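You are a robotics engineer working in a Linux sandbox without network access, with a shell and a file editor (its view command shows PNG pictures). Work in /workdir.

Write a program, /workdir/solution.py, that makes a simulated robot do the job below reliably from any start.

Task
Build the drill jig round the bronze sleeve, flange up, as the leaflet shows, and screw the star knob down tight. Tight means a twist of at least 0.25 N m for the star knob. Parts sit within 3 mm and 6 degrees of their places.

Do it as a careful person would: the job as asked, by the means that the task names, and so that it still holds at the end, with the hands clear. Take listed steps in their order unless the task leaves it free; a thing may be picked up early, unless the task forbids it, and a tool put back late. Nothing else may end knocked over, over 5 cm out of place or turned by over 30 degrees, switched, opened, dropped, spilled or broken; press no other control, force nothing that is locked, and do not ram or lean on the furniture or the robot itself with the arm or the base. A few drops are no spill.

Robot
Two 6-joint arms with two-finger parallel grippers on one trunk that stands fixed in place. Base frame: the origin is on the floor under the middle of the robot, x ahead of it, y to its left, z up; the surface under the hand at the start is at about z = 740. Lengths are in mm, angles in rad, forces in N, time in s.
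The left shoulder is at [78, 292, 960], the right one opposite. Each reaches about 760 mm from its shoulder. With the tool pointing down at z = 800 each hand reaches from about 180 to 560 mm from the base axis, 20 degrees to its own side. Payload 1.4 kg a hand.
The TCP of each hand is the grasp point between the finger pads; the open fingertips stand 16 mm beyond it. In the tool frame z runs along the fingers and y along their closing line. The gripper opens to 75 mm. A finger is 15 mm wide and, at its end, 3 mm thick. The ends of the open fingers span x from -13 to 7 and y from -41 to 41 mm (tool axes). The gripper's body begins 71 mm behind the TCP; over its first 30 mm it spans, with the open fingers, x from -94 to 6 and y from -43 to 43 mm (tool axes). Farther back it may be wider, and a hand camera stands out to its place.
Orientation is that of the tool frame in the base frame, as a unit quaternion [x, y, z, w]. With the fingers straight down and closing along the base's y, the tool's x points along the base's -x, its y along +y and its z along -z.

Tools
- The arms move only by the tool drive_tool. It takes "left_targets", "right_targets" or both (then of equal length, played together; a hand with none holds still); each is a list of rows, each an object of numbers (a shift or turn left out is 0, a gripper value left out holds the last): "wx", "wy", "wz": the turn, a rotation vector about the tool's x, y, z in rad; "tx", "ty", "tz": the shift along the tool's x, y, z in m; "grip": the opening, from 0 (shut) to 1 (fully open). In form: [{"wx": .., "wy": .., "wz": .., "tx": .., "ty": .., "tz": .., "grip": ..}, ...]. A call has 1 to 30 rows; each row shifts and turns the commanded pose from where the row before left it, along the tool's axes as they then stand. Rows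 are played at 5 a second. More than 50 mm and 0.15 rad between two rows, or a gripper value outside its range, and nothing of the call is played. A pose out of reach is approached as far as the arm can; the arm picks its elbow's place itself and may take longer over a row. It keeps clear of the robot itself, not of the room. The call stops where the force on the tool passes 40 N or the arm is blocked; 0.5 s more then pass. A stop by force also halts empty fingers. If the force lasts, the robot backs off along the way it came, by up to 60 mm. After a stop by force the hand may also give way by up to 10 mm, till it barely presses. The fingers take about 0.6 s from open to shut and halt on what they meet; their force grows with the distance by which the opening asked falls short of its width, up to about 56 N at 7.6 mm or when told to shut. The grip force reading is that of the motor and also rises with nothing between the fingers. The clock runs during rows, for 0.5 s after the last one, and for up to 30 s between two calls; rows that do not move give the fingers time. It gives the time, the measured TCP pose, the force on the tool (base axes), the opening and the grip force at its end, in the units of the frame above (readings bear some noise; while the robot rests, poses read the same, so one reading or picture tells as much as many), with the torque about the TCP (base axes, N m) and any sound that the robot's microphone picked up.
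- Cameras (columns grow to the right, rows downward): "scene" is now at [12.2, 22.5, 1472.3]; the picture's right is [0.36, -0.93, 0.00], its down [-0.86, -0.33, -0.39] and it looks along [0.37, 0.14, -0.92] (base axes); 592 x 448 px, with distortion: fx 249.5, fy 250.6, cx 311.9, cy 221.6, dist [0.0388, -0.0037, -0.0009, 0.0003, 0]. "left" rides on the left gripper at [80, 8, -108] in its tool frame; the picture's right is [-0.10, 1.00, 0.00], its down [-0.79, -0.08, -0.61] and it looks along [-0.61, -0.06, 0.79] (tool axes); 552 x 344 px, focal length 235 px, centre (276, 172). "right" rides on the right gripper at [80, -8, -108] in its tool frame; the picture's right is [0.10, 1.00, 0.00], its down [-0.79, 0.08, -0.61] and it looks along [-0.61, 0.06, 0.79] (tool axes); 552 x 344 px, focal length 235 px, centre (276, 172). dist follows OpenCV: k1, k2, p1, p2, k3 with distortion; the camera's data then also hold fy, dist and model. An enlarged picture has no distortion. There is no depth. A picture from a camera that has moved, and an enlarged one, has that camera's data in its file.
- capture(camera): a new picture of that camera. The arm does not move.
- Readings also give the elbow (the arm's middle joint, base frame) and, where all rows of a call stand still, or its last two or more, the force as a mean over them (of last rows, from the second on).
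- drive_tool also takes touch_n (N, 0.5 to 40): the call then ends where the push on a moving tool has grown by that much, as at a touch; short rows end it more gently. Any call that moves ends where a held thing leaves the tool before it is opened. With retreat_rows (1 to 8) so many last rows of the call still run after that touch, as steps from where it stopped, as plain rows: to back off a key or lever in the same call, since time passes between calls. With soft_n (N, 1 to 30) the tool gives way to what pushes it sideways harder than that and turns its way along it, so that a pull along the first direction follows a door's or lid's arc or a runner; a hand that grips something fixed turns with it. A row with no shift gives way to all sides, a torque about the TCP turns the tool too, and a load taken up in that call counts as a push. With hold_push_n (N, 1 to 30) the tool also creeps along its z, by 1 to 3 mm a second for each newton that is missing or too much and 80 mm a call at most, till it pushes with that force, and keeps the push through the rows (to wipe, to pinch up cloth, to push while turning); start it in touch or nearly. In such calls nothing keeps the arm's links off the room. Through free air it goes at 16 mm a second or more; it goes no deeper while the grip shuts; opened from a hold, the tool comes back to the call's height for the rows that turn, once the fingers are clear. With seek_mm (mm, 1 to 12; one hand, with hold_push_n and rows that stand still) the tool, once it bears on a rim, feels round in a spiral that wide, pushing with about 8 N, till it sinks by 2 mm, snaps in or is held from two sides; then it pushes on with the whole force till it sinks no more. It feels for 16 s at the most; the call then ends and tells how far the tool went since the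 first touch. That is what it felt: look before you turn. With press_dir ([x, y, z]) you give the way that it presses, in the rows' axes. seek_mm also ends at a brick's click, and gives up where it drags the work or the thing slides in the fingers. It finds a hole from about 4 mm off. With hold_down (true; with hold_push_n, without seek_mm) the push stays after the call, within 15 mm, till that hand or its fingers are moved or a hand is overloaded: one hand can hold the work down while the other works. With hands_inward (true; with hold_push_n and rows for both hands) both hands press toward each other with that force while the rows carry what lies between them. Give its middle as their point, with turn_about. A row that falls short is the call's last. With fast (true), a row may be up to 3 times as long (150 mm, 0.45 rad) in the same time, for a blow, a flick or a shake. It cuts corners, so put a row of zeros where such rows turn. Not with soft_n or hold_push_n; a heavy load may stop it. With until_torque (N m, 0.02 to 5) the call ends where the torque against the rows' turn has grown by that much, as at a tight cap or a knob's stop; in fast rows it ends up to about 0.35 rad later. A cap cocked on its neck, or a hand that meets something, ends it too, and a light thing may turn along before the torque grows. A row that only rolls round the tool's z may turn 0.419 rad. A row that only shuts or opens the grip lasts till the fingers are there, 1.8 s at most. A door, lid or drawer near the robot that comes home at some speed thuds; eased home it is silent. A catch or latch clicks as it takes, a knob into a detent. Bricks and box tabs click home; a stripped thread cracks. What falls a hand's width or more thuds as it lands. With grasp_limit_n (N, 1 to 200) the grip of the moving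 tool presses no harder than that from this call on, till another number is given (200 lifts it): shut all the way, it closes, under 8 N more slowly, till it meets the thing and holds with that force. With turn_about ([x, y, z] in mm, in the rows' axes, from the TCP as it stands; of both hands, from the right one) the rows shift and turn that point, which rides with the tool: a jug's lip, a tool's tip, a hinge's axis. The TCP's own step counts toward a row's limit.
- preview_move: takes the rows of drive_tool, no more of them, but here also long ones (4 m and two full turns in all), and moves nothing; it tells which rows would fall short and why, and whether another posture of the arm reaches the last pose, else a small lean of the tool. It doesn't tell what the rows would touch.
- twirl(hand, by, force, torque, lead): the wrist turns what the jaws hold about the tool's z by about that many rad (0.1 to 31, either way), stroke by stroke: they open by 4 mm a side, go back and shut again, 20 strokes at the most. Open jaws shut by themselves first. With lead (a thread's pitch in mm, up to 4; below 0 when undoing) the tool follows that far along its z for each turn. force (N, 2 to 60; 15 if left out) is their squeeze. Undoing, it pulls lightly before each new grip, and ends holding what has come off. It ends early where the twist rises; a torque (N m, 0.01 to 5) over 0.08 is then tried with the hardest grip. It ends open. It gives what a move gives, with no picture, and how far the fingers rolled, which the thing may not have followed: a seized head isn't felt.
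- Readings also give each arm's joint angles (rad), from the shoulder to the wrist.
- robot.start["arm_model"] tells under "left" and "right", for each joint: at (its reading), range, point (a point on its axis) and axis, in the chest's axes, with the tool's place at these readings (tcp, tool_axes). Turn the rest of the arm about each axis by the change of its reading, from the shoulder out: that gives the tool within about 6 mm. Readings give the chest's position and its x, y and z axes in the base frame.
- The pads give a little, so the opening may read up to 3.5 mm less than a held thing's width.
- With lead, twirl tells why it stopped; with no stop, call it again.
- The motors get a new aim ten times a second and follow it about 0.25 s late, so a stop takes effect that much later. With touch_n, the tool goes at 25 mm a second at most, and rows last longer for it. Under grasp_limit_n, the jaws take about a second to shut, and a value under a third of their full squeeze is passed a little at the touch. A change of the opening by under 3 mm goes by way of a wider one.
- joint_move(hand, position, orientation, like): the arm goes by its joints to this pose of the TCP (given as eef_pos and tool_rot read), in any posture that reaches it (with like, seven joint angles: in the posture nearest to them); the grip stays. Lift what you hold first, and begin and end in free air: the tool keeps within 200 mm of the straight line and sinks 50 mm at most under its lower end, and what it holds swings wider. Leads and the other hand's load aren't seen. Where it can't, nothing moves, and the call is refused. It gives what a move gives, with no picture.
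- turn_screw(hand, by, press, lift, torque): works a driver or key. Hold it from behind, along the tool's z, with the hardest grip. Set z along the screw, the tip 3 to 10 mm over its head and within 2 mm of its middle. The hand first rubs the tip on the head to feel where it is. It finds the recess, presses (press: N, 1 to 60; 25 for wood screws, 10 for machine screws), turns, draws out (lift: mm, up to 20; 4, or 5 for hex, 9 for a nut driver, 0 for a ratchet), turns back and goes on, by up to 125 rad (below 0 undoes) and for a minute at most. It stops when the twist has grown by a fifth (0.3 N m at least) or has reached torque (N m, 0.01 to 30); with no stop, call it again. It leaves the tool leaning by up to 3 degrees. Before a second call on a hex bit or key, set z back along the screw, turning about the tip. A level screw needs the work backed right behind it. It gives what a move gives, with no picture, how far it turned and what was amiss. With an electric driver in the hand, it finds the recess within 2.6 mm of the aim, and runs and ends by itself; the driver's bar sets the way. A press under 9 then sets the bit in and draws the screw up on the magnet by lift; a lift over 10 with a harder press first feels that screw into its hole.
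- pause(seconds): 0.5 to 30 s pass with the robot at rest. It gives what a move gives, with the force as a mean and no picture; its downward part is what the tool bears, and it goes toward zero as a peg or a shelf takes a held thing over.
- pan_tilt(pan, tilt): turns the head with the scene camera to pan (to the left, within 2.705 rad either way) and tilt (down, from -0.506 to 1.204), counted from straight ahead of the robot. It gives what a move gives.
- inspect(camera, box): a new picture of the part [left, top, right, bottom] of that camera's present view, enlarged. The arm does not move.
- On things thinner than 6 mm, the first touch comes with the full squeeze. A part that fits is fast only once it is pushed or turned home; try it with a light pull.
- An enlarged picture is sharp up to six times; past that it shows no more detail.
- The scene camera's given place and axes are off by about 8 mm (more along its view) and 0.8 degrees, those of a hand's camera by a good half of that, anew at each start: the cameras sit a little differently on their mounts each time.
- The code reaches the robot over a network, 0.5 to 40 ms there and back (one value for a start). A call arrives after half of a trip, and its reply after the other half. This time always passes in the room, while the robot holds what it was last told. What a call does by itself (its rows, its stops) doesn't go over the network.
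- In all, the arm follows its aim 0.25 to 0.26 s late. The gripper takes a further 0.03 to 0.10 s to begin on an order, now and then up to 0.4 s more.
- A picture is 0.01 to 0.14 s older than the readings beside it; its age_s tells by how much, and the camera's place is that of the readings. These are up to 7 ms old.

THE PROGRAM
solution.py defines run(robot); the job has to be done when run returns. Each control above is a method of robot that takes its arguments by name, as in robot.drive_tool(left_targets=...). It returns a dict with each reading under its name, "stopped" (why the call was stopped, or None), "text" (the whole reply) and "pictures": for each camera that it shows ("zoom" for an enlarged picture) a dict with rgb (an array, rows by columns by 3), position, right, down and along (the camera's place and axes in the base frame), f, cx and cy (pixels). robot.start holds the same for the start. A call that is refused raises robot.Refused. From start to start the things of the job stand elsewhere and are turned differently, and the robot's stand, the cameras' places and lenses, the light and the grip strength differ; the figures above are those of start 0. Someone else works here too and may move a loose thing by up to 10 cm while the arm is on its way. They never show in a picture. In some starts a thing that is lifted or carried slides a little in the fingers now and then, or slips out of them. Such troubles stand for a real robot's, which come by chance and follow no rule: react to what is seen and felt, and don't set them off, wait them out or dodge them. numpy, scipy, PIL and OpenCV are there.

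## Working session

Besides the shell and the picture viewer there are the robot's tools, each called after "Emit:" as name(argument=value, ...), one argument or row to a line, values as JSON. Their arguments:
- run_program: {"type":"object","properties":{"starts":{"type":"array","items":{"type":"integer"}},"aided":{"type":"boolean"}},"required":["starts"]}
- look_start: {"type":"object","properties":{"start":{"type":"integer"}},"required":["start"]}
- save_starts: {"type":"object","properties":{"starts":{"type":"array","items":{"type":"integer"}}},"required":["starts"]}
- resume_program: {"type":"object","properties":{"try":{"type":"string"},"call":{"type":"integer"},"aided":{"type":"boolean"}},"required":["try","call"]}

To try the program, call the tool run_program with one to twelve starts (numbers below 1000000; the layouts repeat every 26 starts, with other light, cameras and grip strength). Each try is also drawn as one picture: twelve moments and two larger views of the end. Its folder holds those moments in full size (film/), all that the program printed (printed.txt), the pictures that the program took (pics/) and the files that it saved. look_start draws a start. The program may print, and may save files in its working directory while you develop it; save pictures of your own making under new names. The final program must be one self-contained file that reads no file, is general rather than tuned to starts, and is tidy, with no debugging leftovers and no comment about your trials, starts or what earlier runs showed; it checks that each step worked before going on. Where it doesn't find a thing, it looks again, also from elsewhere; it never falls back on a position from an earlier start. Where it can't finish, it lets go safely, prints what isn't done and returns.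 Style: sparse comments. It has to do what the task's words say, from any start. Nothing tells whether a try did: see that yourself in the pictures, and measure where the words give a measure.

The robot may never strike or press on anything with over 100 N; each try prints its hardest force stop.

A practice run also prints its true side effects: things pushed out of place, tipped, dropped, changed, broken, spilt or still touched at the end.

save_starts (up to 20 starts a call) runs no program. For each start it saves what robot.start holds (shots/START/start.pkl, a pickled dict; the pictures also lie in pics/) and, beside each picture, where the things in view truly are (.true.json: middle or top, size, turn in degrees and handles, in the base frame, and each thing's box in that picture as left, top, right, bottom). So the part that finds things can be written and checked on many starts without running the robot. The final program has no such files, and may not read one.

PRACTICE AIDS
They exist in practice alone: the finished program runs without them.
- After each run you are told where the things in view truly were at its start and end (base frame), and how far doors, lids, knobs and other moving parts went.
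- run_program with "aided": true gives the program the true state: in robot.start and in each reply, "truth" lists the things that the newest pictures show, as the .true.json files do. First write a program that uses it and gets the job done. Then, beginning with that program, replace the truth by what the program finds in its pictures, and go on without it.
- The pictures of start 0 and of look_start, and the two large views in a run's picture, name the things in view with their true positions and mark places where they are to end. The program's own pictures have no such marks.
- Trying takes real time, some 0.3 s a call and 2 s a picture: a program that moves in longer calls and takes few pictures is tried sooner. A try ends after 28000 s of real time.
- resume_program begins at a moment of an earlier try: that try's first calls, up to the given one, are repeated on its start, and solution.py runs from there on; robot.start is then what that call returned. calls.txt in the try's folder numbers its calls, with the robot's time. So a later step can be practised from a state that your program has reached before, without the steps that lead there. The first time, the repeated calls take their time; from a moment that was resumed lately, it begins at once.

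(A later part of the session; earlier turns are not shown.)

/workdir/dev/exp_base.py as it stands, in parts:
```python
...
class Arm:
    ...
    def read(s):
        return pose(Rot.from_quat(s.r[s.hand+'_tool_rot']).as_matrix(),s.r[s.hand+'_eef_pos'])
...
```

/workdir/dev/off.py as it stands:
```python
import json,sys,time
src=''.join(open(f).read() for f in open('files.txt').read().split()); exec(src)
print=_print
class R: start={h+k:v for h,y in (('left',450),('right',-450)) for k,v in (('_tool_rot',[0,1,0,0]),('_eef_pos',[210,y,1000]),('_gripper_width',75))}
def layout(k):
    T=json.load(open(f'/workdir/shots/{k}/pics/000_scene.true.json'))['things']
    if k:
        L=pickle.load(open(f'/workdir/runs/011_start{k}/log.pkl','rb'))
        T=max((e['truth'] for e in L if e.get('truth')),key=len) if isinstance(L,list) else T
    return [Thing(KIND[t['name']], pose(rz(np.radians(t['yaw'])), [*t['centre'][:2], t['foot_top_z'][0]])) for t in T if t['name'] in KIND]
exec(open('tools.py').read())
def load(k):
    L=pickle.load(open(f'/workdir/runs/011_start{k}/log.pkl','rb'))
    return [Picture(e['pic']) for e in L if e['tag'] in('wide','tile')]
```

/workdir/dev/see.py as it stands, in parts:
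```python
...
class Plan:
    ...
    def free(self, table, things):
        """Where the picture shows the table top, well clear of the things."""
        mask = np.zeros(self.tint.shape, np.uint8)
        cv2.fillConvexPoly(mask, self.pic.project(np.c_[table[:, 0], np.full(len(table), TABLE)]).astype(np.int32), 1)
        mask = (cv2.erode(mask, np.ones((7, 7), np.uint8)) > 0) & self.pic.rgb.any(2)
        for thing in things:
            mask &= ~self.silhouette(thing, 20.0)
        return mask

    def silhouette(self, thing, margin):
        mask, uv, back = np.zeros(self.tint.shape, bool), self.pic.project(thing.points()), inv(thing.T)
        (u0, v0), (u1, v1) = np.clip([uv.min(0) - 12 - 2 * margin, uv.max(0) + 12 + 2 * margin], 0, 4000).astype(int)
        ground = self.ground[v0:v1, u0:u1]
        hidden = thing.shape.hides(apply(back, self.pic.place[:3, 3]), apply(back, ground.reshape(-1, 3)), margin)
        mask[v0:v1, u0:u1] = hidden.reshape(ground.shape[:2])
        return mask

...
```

```bash
cd /workdir/dev && sed -n 330,620p job.py; cat dbg.py hook.py
```

```text
            if entered():
                return
            arm.ease(self.tool(entry + 7), force=self.weight * UP)
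        raise Setback(f"the {self.step.kind} does not go in")

    def finish(self, aside=0):
        """From wherever over its seat the part is held."""
        for entry in self.step.entries:
            if self.part()[2, 3] > entry - 4.5:
                self.enter(entry, aside if entry == STUD_TOP else 0)
        if self.step.kind == "knob":
            self.screw()
        else:
            self.seat()

    def height_seen(self, heights):
        """The height over the fixture's foot and the yaw of the part, let go of; None if it is not there."""
        pic = self.view_fixture((self.thing.shape, self.place(heights[0]), 2.0))
        covers = self.job.covers(pic, self.arm)
        covers = [(shape, T, -0.3 if shape is self.fixture.shape else margin) for shape, T, margin in covers]
        spread = [0.4, 0.4, 5, 0.004, 0.004, 0.1 if self.step.kind == "knob" else 0.004]
        turns = SWIVELS["knob"] if self.step.kind == "knob" else (0,)
        fit = max((fit_shape(pic, self.thing.shape, self.place(h) @ pose(rz(a)), spread, covers, 6)
                   for h in heights for a in turns), key=lambda f: f.support)
        keep("seat", pic, self.thing.shape, fit.T, covers)  #D
        D = inv(self.place(0)) @ fit.T
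        print("  seen %.2f" % fit.support, fit.seen, D[:3, 3] - self.step.seat * UP)  #D
        return (D[2, 3], yaw_of(D)) if fit.support > (0.4 if len(heights) < 3 else 0.55) else None

    def released_at(self):
        seen = self.height_seen([self.part()[2, 3], self.step.seat])
        if seen is None:
            raise Setback(f"the {self.step.kind} is not seen in its place")
        return seen

    def take_again(self, z, spin):
        self.yaw += wrap(spin, self.thing.period or 1e-3)
        self.arm.settle(self.tool(z), PINCH, 1.0, 1.5, first=1.2)
        self.arm.grip(self.thing.gape(8))
        self.arm.grip(0)
        self.arm.load = self.load
        self.job.check_hold(self.arm)

    def resume(self):
        """Finish with a part that was left on its pin or in its hole; tells whether it was there."""
        arm, step = self.arm, self.step
        self.thing.T, self.fixture.doubt = self.place(step.seat), max(self.fixture.doubt, 6.0)
        self.load.grasp = grasp_for(self.thing, np.arctan2(-self.load.grasp[0, 2], -self.load.grasp[2, 2]))
        self.job.travel(arm, self.tool(look_height(step) + 25))
        seen = self.height_seen(np.r_[np.arange(step.seat, step.entries[0], 4), step.entries[0]])
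        if seen and (step.kind == "knob" or seen[0] > step.seat + 2):
            arm.opening = self.thing.gape(16)
            arm.ease(self.tool(seen[0] + 9), 4.0)
            self.take_again(*seen)
            self.finish()
        return seen is not None

    def seat(self):
        """Push the part home and let go of it."""
        arm, seat = self.arm, self.step.seat
        arm.ease(self.tool(seat + 4), 3.0, force=self.weight * UP)
        for push in (2, 7, 14):
            arm.ease(self.tool(seat - 2), 1.5, 1.2 + push / 20, force=-push * UP)
            print("  seat push", push, self.part()[:3, 3] - seat * UP)  #D
            if self.part()[2, 3] > seat + 4 and self.look(True)[2, 3] > seat + 4:
                continue
            self.job.let_go(arm, self.thing)
            if self.released_at()[0] < seat + 2:
                return
            arm.grip(0)
            arm.load = self.load
        raise Setback(f"the {self.step.kind} sticks")

    def stroke_range(self, z):
        """The yaws between which the hand can turn the knob."""
        others, ends = self.job.nearby(self.fixture.T[:3, 3], self.fixture), []
        for sense in (-1, 1):
            for a in sense * np.arange(0, 4.5, 0.06):
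                T = self.load.tool(self.place(z) @ pose(rz(a)))
                if self.arm.solve(T, 0.15) is None or clearance(T, 75, others) < 15:
                    break
            ends.append(self.yaw + a - 0.06 * sense)
        return ends

    def turning(self, z, end, pace):
        """The joints' way round the stud from the present yaw to end."""
        turns = np.linspace(0, end - self.yaw, 2 + int(abs(end - self.yaw) / pace))[1:]
        return [self.arm.nearest(self.load.tool(self.place(z) @ pose(rz(a)))) for a in turns]

    def twist(self):
        """The torque in N m with which the soft wrist, lagging behind its order, turns the knob clockwise."""
        arm = self.arm
        order = fk(arm.hand, ik(arm.hand, arm.order, True) - arm.trim)
        return -rotvec(order[:3, :3] @ arm.read_pose()[:3, :3].T)[2] * STIFFNESS[5] / 1000

    def torque(self):
        """The clockwise torque on the knob as the motors tell it, their friction included."""
        return self.arm.reply[self.arm.hand + "_torque"][2]

    def turn(self, z, end):
        """Turn the held knob clockwise to the yaw end; tells whether it came tight on the way."""
        arm, near, firm = self.arm, False, self.yaw
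        while self.yaw > end + 0.12:
            if near:
                arm.play(self.turning(z, self.yaw - 0.075 - 0.1 * min(self.torque(), 0.5), 0.2) * 4, force=-1 * UP)
            else:
                near = not arm.play(self.turning(z, end, 0.06)[:15], force=-3 * UP, until_torque=0.2)
            self.job.check_hold(arm)
            self.yaw += wrap(yaw_of(self.part()))
            print("  turn", near, "%.2f" % self.twist(), "%.3f" % self.yaw, self.part()[:3, 3], arm.reply[arm.hand + "_torque"], arm.width())  #D
            least = min(self.torque(), self.twist())
            firm = firm if least > 0.42 else self.yaw
            if least > TIGHT or firm - self.yaw > 0.5:
                return True
            near = self.torque() > 0.2 or (near and arm.reply["stopped"] is not None)
        return False

    def screw(self):
        """Turn the knob down stroke by stroke till it is tight."""
        arm, knob = self.arm, self.thing
        z, self.begun = self.part()[2, 3], True
        low, high = self.stroke_range(z)
        print("  strokes", low, self.yaw, high)  #D
        for _ in range(40):
            tight = self.turn(z, low)
            self.job.let_go(arm, knob)
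            arm.grip(75)
            self.load.grasp = grasp_for(knob, 0.0)
            if not tight:
                back = self.yaw + knob.period * int((high - self.yaw) / knob.period)
                arm.play(self.turning(z, back, 0.12))
                self.yaw = back
                arm.settle(self.tool(z), PINCH, 1.5, 2.0, first=1.3)
            z, spin = self.released_at()
            if tight and z > self.step.seat + 2.5:
                raise Setback("the knob binds before it is down")
            if tight:
                return
            self.take_again(z, spin)
        raise Setback("the knob does not come tight")


class Job(Handler):
    fitting = None

    def carry(self, choose, things):
        """Make the best move that choose(thing, arms) gives, weighed anew once the hand has seen the part."""
        move = cheapest(choose(thing, self.arms) for thing in things)
        if move is None:
            raise Setback(f"there is no way to move the {things[0].kind}")
        if not self.use(move.arm):
            return
        arm, thing = move.arm, move.thing
        self.regard(arm, thing, move.lean)
        move = choose(thing, [arm])
        if not move:
            return
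        print(thing.kind, arm.hand, "cost %.1f" % move.cost, np.degrees([move.lean, yaw_of(move.turn)]), move.spot is not None and (move.spot[:2, 3], move.spot[:3, 2]), "t", arm.reply["clock"])  #D
        way = self.best_pick(arm, thing, move.lean)
        if not self.close_in(arm, thing, way):
            return
        self.lift(arm, thing, way)
        if move.spot is not None:
            return self.put_down(arm, move.spot)
        fitting = Fitting(self, arm, STEPS[self.done], self.jig, move.turn)
        aside = fitting.approach()
        self.fitting = fitting
        fitting.finish(aside)
        self.mark_fitted(arm)

    def clear_of_jig(self, arm):
        self.withdraw(arm, max(self.jig.T[2, 3] + STUD_TOP + 35 - arm.target()[2, 3], 40))

    def mark_fitted(self, arm):
        step = STEPS[self.done]
        self.done, self.fitting = self.done + 1, None
        self.jig.shape = built(self.done)
        if step.kind in ("sleeve", "plate"):
            self.jig.width, tips, self.jig.period = GRIPS[step.kind]
            self.jig.tips = step.seat + tips
        self.clear_of_jig(arm)

    def bring_jig(self):
        """Slide the jig to where the arms can work on it, after clearing its way."""
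        plan = self.best_slide()
        if plan is None:
            self.anchored = True
            return
        shift, way, blockers = plan
        print("slide", shift, way.arm.hand, np.degrees([way.lean, yaw_of(way.turn)]), [t.kind for t in blockers])  #D
        if blockers:
            area = swept(self.jig, shift)
            return self.carry(lambda thing, arms: self.best_clearing(thing, arms, area), blockers)
        if self.use(way.arm):
            self.regard(way.arm, self.jig, way.lean)
            if self.close_in(way.arm, self.jig, way):
                self.slide(way.arm, way, shift)

    def advance(self):
        step, fitting = STEPS[self.done], self.fitting
        if not self.of_kind("base"):
            self.hunt("base")
        if fitting:
            self.switch(fitting.arm)
            if fitting.resume():
                return self.mark_fitted(fitting.arm)
            self.fitting = None
        if not self.of_kind(step.kind):
            self.hunt(step.kind)
        if not self.anchored and not self.jig_in_reach():
            return self.bring_jig()
        self.carry(lambda thing, arms: self.best_move(step, thing, arms), self.of_kind(step.kind))

    def stow(self, arm):
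        """Put the held part back on the table, or a pillar in its holder."""
        thing, grasp = arm.load.thing, arm.load.grasp
        thing.T = arm.pose() @ grasp
        if self.fitting:
            self.fitting = None
            rise = max(self.jig.T[2, 3] + STUD_TOP + 12 - thing.T[2, 3], 5)
            arm.ease(shifted(arm.pose(), rise * UP), 3.0, force=WEIGHTS[thing.kind] * UP)
        steps = [Step("pillar", x, 6, (20,)) for x in HOLDER_X if thing.kind == "pillar"]
        best = cheapest((*self.best_fit(arm, thing, grasp, step, holder), step, holder)
                        for holder in self.of_kind("holder") for step in steps)
        if best is None:
            return self.put_down(arm)
        fitting = Fitting(self, arm, best[2], best[3], best[1])
        fitting.finish(fitting.approach())
        self.withdraw(arm, 55)

    def empty_hands(self):
        for arm in self.arms:
            load, arm.load = arm.load, None
            if load:
                arm.play([arm.aim] * 5)
            if load and arm.width() > load.thing.width - 6:
                arm.load = load
                if self.fitting and self.fitting.begun:
                    self.let_go(arm, load.thing)
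                else:
                    self.stow(arm)
            arm.force = np.zeros(3)
        if self.fitting and self.fitting.arm.target()[2, 3] < TABLE + STUD_TOP + 60:
            self.fitting.arm.grip(self.fitting.thing.gape(9))
            self.clear_of_jig(self.fitting.arm)

    def attempt(self, *actions):
        """Do these things in turn; tells whether they went well."""
        try:
            for action in actions:
                action()
        except (Setback, self.robot.Refused) as trouble:
            print("SETBACK", trouble, self.busy and self.busy.reply["clock"])  #D
            self.trouble = trouble
            for arm in self.arms if not isinstance(trouble, Setback) else ():
                arm.resync()
            return False
        finally:  #D
            flush()  #D
        return True

    def work(self):
        well, setbacks = False, 0
        for _ in range(120):
            well = self.attempt(*[self.empty_hands, self.survey] * (not well), self.advance)
            setbacks += not well
            if self.done == len(STEPS) or setbacks > MAX_SETBACKS:
                break
        if self.done < len(STEPS):
            print(f"Not done ({self.trouble}):", ", ".join(step.kind for step in STEPS[self.done:]))
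        self.attempt(self.empty_hands)
        for arm in self.arms:
            self.attempt(lambda: self.park(arm))


MAX_SETBACKS = 20


def run(robot):
    Job(robot).work()


import pickle
np.set_printoptions(precision=2, suppress=True, linewidth=200)
KEPT, DRIFT, SETTLE, LOG = [], [], [], []
def keep(tag, pic, shape=None, T=None, covers=()):
    P = None
    if shape is not None:
        P = pic.project(apply(T, visible_edges(pic, shape, T, covers, 4.0)[0]))
    KEPT.append(dict(tag=tag, jpg=cv2.imencode('.jpg', pic.rgb, [1, 97])[1], uv=P, place=pic.place, f=pic.f, centre=pic.centre, T=T, tool=getattr(pic, 'tool', None)))
def flush():
    pickle.dump((DRIFT, SETTLE), open('stat.pkl', 'wb'))
    pickle.dump(KEPT, open('kept.pkl', 'wb'))
KIND={'jig base':'base','rest ring':'ring','bronze sleeve':'sleeve','guide pillar':'pillar','bush plate':'plate','drill bush':'bush','clamping collar':'collar','star knob':'knob','pillar holder':'holder'}
def true_things(robot):
    r = robot.capture(camera='scene')
    return [Thing(KIND[t['name']], pose(rz(np.radians(t['yaw'])), [*t['centre'][:2], t['foot_top_z'][0]])) for t in r['truth'] if t['name'] in KIND]
def trace(a):
    e = a.read_joints() - ik(a.hand, a.order, True)
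    head = a.reply['text'].split('clock')[0].strip()
    if np.abs(e).max() > 0.25 and not a.reply['stopped']: print('TRACE', a.reply['clock'], head[:400], 'order', ik(a.hand, a.order, True), 'read', a.read_joints(), a.reply[a.hand + '_joint angles'])

def show_stock(job, plan):
    print('STOCK', [(t.kind, *t.T[:2, 3].round().astype(int).tolist(), *([] if t.standing() else ['LYING'])) for t in job.things], 'missing', job.missing())
    if len(SHOWN) and job.robot.start.get('truth'):
        print('TRUTH', [(KIND[t['name']], *np.round(t['centre']).astype(int).tolist(), round(t['yaw']), round(t['tilt'])) for t in job.robot.capture(camera='scene')['truth'] if t['name'] in KIND])
    img = plan.pic.rgb.copy()
    for t in job.things:
        for u, v in plan.pic.project(apply(t.T, visible_edges(plan.pic, t.shape, t.T, (), 6.0)[0])).astype(int):
            cv2.circle(img, (int(u), int(v)), 0, (255, 0, 255), -1)
    SHOWN.append(1)
    cv2.imwrite('stock%d.jpg' % len(SHOWN), img[..., ::-1])
SHOWN = []

class Quiet:
    """Debug prints go to log.txt; only the main lines are printed."""
    f = None
_print = print
def print(*a, **k):
    if Quiet.f is None: Quiet.f = open('log.txt', 'w')
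    _print(*a, file=Quiet.f, flush=True)
    if str(a[0]).startswith(('SETBACK', 'Not done', 'Done')): _print(*a)


_lift = Handler.lift
def lift(self, arm, thing, way):
    if not hasattr(self, 'rng'):
        self.rng = np.random.default_rng(int(abs(self.robot.start['left_eef_pos'][0]) * 10 + abs(self.robot.start['right_eef_pos'][1]) * 1000))
        self.drops = list(self.rng.permutation(['sleeve', 'pillar', 'bush', 'collar', 'knob'])[:NDROPS])
        print('Done: will drop', self.drops)
    _lift(self, arm, thing, way)
    if thing.kind in self.drops:
        self.drops.remove(thing.kind)
        T = arm.pose()
        d = unit((self.jig.T[:3, 3] - T[:3, 3]) * [1, 1, 0]) * (45 if thing.kind == 'pillar' else 10)
        for a in self.rng.permutation([0.7, -0.6]).tolist() + [0.4, -0.4, 0]:
            U = shifted(nudge(T, np.array([0, 0, 0, 0, a, 0.]), PINCH), d + UP * (8 if thing.kind == 'pillar' else -10))
            if arm.solve(U) is not None and clearance(U, 75, self.obstacles(), floor=TABLE) > 8:
                arm.straight(U, 8); break
        arm.settle(arm.target(), PINCH, 3, 4, first=1.0)
        load, arm.load = arm.load, None
        arm.grip(thing.gape(30)); arm.straight(shifted(arm.target(), 50 * UP), force=np.zeros(3)); arm.grip(0)
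        arm.load = load
        self.check_hold(arm)
Handler.lift = lift
NDROPS = 3
```

```bash
cd /workdir/dev && python3 - <<'E'
s=open('see.py').read()
s=s.replace("mask = np.zeros(self.tint.shape, np.uint8)","mask = np.zeros(self.ground.shape[:2], np.uint8)")
s=s.replace("np.zeros(self.tint.shape, bool), self.pic","np.zeros(self.ground.shape[:2], bool), self.pic")
open('see.py','w').write(s)
E
cat sv2.py; cat sv1.py | head -60; time python3 sv2.py 027_start27 027_start28 027_start29 027_start37
```

```text
exec(open('off.py').read())
import glob,re,os
def surveys(run):
    fs=sorted(glob.glob(run+'/pics/*_zoom.json'),key=lambda f:int(os.path.basename(f).split('_')[0])); out=[]; last=None
    for f in fs:
        d=json.load(open(f)); n=int(os.path.basename(f).split('_')[0])
        if d['position'][2]<1400: continue
        if last is None or n!=last+1: out.append([])
        last=n; out[-1].append((f,d))
    return out
def pics_of(s): return [Picture({**d,'rgb':cv2.imread(f[:-5]+'.png')[...,::-1].copy()}) for f,d in s]
if __name__=='__main__':
  for run in sys.argv[1:]:
    run='/workdir/runs/'+run; k=int(run.split('start')[1])%26
    t0=time.time(); LOG.clear()
    p=Plan(pics_of(surveys(run)[0]),None); tab=p.table(); lf=p.leaflet(tab)
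    class RR: start={h+k:v for h,y in (('left',1),('right',-1)) for k,v in (('_tool_rot',Rot.from_matrix(tool_axes(.8*y,.1)).as_quat()),('_eef_pos',[215,520*y,1000]),('_gripper_width',75))}
    hands=[Thing('hand',Arm(RR,h).pose(),hand_shape(75)) for h in SIDE]
    want=['base','holder','plate','sleeve','knob','ring','pillar','pillar','collar','bush','bush']
    th=p.things(tab,lf,want,[],hands)
    miss=list(want)
    for t in th: miss.remove(t.kind)
    print(run[14:],'%.0fs'%(time.time()-t0),len(lf),'MISSING' if miss else '',miss,[t.kind for t in th if not t.standing()],' '.join('%s:%.2f/%.2f%s'%(l[0][:3],l[1],l[5],'' if l[4]>.9 else '(%.1f)'%(l[4])) for l in LOG if l[1]>.4 and l[5]>.15),flush=True)
exec(open('off.py').read())
ims=[]
for k in map(int,sys.argv[1:]):
    t0=time.time(); LOG.clear()
    p=Plan(load(k)); t1=time.time(); tab=p.table(); lf=p.leaflet(tab); t2=time.time()
    th=p.things(tab,lf,['base','holder','plate','sleeve','knob','ring','pillar','pillar','collar','bush','bush'],[],[])
    tr=layout(k); out=[]
    for t in tr:
        c=[u for u in th if u.kind==t.kind]
        u=min(c,key=lambda u:np.linalg.norm(u.T[:2,3]-t.T[:2,3])) if c else None
        out.append('%s %s'%(t.kind,'MISSING' if u is None else '%d,%d%s'%(*(u.T[:2,3]-t.T[:2,3]),'' if u.standing() else ' LYING')+(' y%d'%np.degrees(wrap(yaw_of(u.T)-yaw_of(t.T),np.pi/(3 if t.kind=='knob' else 1))) if t.kind in('base','plate','holder','knob') else '')))
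    print(k,'%.1f %.1f %.1f s'%(t1-t0,t2-t1,time.time()-t2),len(lf),'; '.join(out)); print('    ',' '.join('%s:%.2f/%.2f%s'%(l[0][:3],l[1],l[5],'' if l[4]>.9 else '(%.1f %s)'%(l[4],l[3])) for l in LOG if l[1]>.4))
    ims.append(overlay(p.pic,[(t.shape,t.T) for t in lf+th],1))
mont(ims[:4],'/workdir/pics/a.png',2,0.5)
027_start27 14s 1  [] [] bas:0.81/0.86 hol:0.73/0.87 pla:0.82/0.86 sle:0.78/0.85 kno:0.90/0.87 rin:0.82/0.72 pil:0.68/0.81 pil:0.66/0.65 col:0.73/0.50 bus:0.75/0.85 bus:0.77/0.85
027_start28 17s 1  [] [] bas:0.81/0.87 hol:0.74/0.87 pla:0.82/0.86 sle:0.78/0.87 kno:0.80/0.85 rin:0.82/0.68 pil:0.71/0.83 pil:0.73/0.66 col:0.77/0.43 col:0.56/0.39(-0.0) bus:0.82/0.87 bus:0.82/0.87
027_start29 15s 1  [] [] bas:0.83/0.85 hol:0.74/0.87 pla:0.83/0.85 sle:0.79/0.87 kno:0.89/0.86 rin:0.85/0.72 pil:0.71/0.80 pil:0.75/0.70 col:0.79/0.49 bus:0.72/0.87 bus:0.75/0.86
027_start37 15s 1  [] [] bas:0.87/0.83 hol:0.71/0.86 pla:0.81/0.84 sle:0.78/0.86 kno:0.92/0.84 rin:0.81/0.71 pil:0.75/0.79 pil:0.76/0.69 col:0.72/0.47 bus:0.68/0.86 bus:0.75/0.86
real	1m2.598s
user	1m7.409s
sys	0m2.783s
```

```bash
cd /workdir/dev && (python3 sv2.py 027_start30 027_start31 027_start32 027_start33 027_start34 027_start35 027_start36 027_start38 > /tmp/sv2.out 2>&1 &) ; cat ins2.py; python3 ins2.py 2>&1 | tail -70
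```

```text
import re,glob,sys,collections,numpy as np
np.set_printoptions(precision=1,suppress=True,linewidth=200)
S=collections.defaultdict(list)
for f in sorted(glob.glob('/workdir/runs/02[6-9]_*/log.txt')+glob.glob('/workdir/runs/03*/log.txt')):
    if 'start29' in f: continue
    cur=None
    for l in open(f):
        m=re.match(r'(ring|sleeve|pillar|plate|bush|collar|knob) (left|right) cost (\S+) \[\s*(\S+)\s+(\S+?)\s*\] False',l)
        if m: cur=(m[1],float(m[4]))
        if l.startswith('  seat push 2') and cur: last=[float(v) for v in re.search(r'\[(.*?)\]',l)[1].split()]
        if l.startswith('  seen') and cur and cur[0]!='knob': S[cur].append(last+[float(re.search(r'\[(.*?)\]',l)[1].split()[2]),float(l.split()[1])]); cur=None
for k in sorted(S):
    v=np.array(S[k]); print(k,len(v),'mean',v.mean(0),'sd',v.std(0),'min support %.2f'%v[:,4].min())
('bush', -13.0) 14 mean [ 0.7 -0.  -0.3  1.2  0.7] sd [0.4 0.3 0.6 0.5 0.1] min support 0.53
('bush', 0.0) 7 mean [ 0.8  0.2 -0.6  0.4  0.7] sd [0.5 0.5 0.3 0.5 0.1] min support 0.64
('bush', 28.0) 3 mean [-1.1  0.  -0.2 -0.2  0.8] sd [0.4 0.6 0.1 0.  0. ] min support 0.75
('bush', 36.0) 3 mean [-1.4 -0.4  0.5  0.2  0.8] sd [0.1 0.4 0.2 0.2 0. ] min support 0.74
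('bush', 44.0) 1 mean [-1.   0.4  0.3 -0.1  0.7] sd [0. 0. 0. 0. 0.] min support 0.71
('bush', 50.0) 3 mean [-0.7  0.7 -0.8  0.   0.6] sd [0.6 0.3 0.4 0.2 0.1] min support 0.53
('collar', -13.0) 1 mean [ 1.9 -0.4  0.   2.1  0.7] sd [0. 0. 0. 0. 0.] min support 0.65
('collar', 10.0) 5 mean [-0.1  0.2  0.2  0.4  0.8] sd [0.5 0.5 0.3 0.2 0.1] min support 0.66
('collar', 20.0) 3 mean [-0.2 -0.   0.3  0.4  0.8] sd [0.3 0.3 0.5 0.2 0. ] min support 0.75
('collar', 28.0) 7 mean [-0.3 -0.  -0.   0.4  0.8] sd [0.8 0.5 0.4 0.2 0.1] min support 0.73
('pillar', -48.0) 2 mean [ 0.5 -0.4 -1.9 -1.1  0.8] sd [0.3 0.4 0.7 1.4 0. ] min support 0.79
('pillar', -42.0) 3 mean [ 0.4 -0.4 -1.2 -3.   0.7] sd [0.3 0.7 0.2 1.2 0. ] min support 0.70
('pillar', 0.0) 2 mean [ 0.4 -0.3 -1.2 -1.   0.7] sd [0.4 0.3 0.5 0.2 0. ] min support 0.73
('pillar', 20.0) 3 mean [-0.5 -0.1 -0.8  0.   0.7] sd [0.4 0.2 0.3 0.1 0. ] min support 0.69
('pillar', 28.0) 9 mean [-0.2  0.4 -1.3 -0.2  0.8] sd [0.9 0.5 0.8 0.4 0.1] min support 0.65
('pillar', 36.0) 9 mean [-0.5 -0.  -1.2 -0.2  0.7] sd [0.5 0.4 0.7 0.3 0.1] min support 0.58
('pillar', 44.0) 3 mean [-0.8  0.2 -0.4 -0.2  0.7] sd [0.5 0.1 0.1 0.2 0. ] min support 0.67
('pillar', 50.0) 2 mean [ 0.6 -0.4  0.1 -0.4  0.7] sd [0.7 0.5 0.3 0.2 0. ] min support 0.71
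('plate', 10.0) 13 mean [-0.2  0.1 -0.9 -0.5  0.8] sd [0.3 0.4 0.6 0.5 0.1] min support 0.70
('plate', 20.0) 2 mean [-0.8  0.1 -1.3 -0.9  0.8] sd [0.3 0.5 0.2 0.4 0. ] min support 0.73
('plate', 28.0) 1 mean [-0.8  0.6 -0.4 -0.7  0.8] sd [0. 0. 0. 0. 0.] min support 0.82
('ring', -13.0) 18 mean [ 1.   0.3 -0.9  0.1  0.8] sd [0.5 0.7 0.4 0.5 0. ] min support 0.66
('sleeve', 10.0) 15 mean [-0.9  0.1 -0.3 -0.5  0.8] sd [1.  0.6 1.  0.2 0. ] min support 0.73
('sleeve', 20.0) 1 mean [-2.6 -0.5 -0.6  0.   0.8] sd [0. 0. 0. 0. 0.] min support 0.85
('sleeve', 28.0) 1 mean [-2.8  0.4 -0.9 -0.4  0.8] sd [0. 0. 0. 0. 0.] min support 0.76
```

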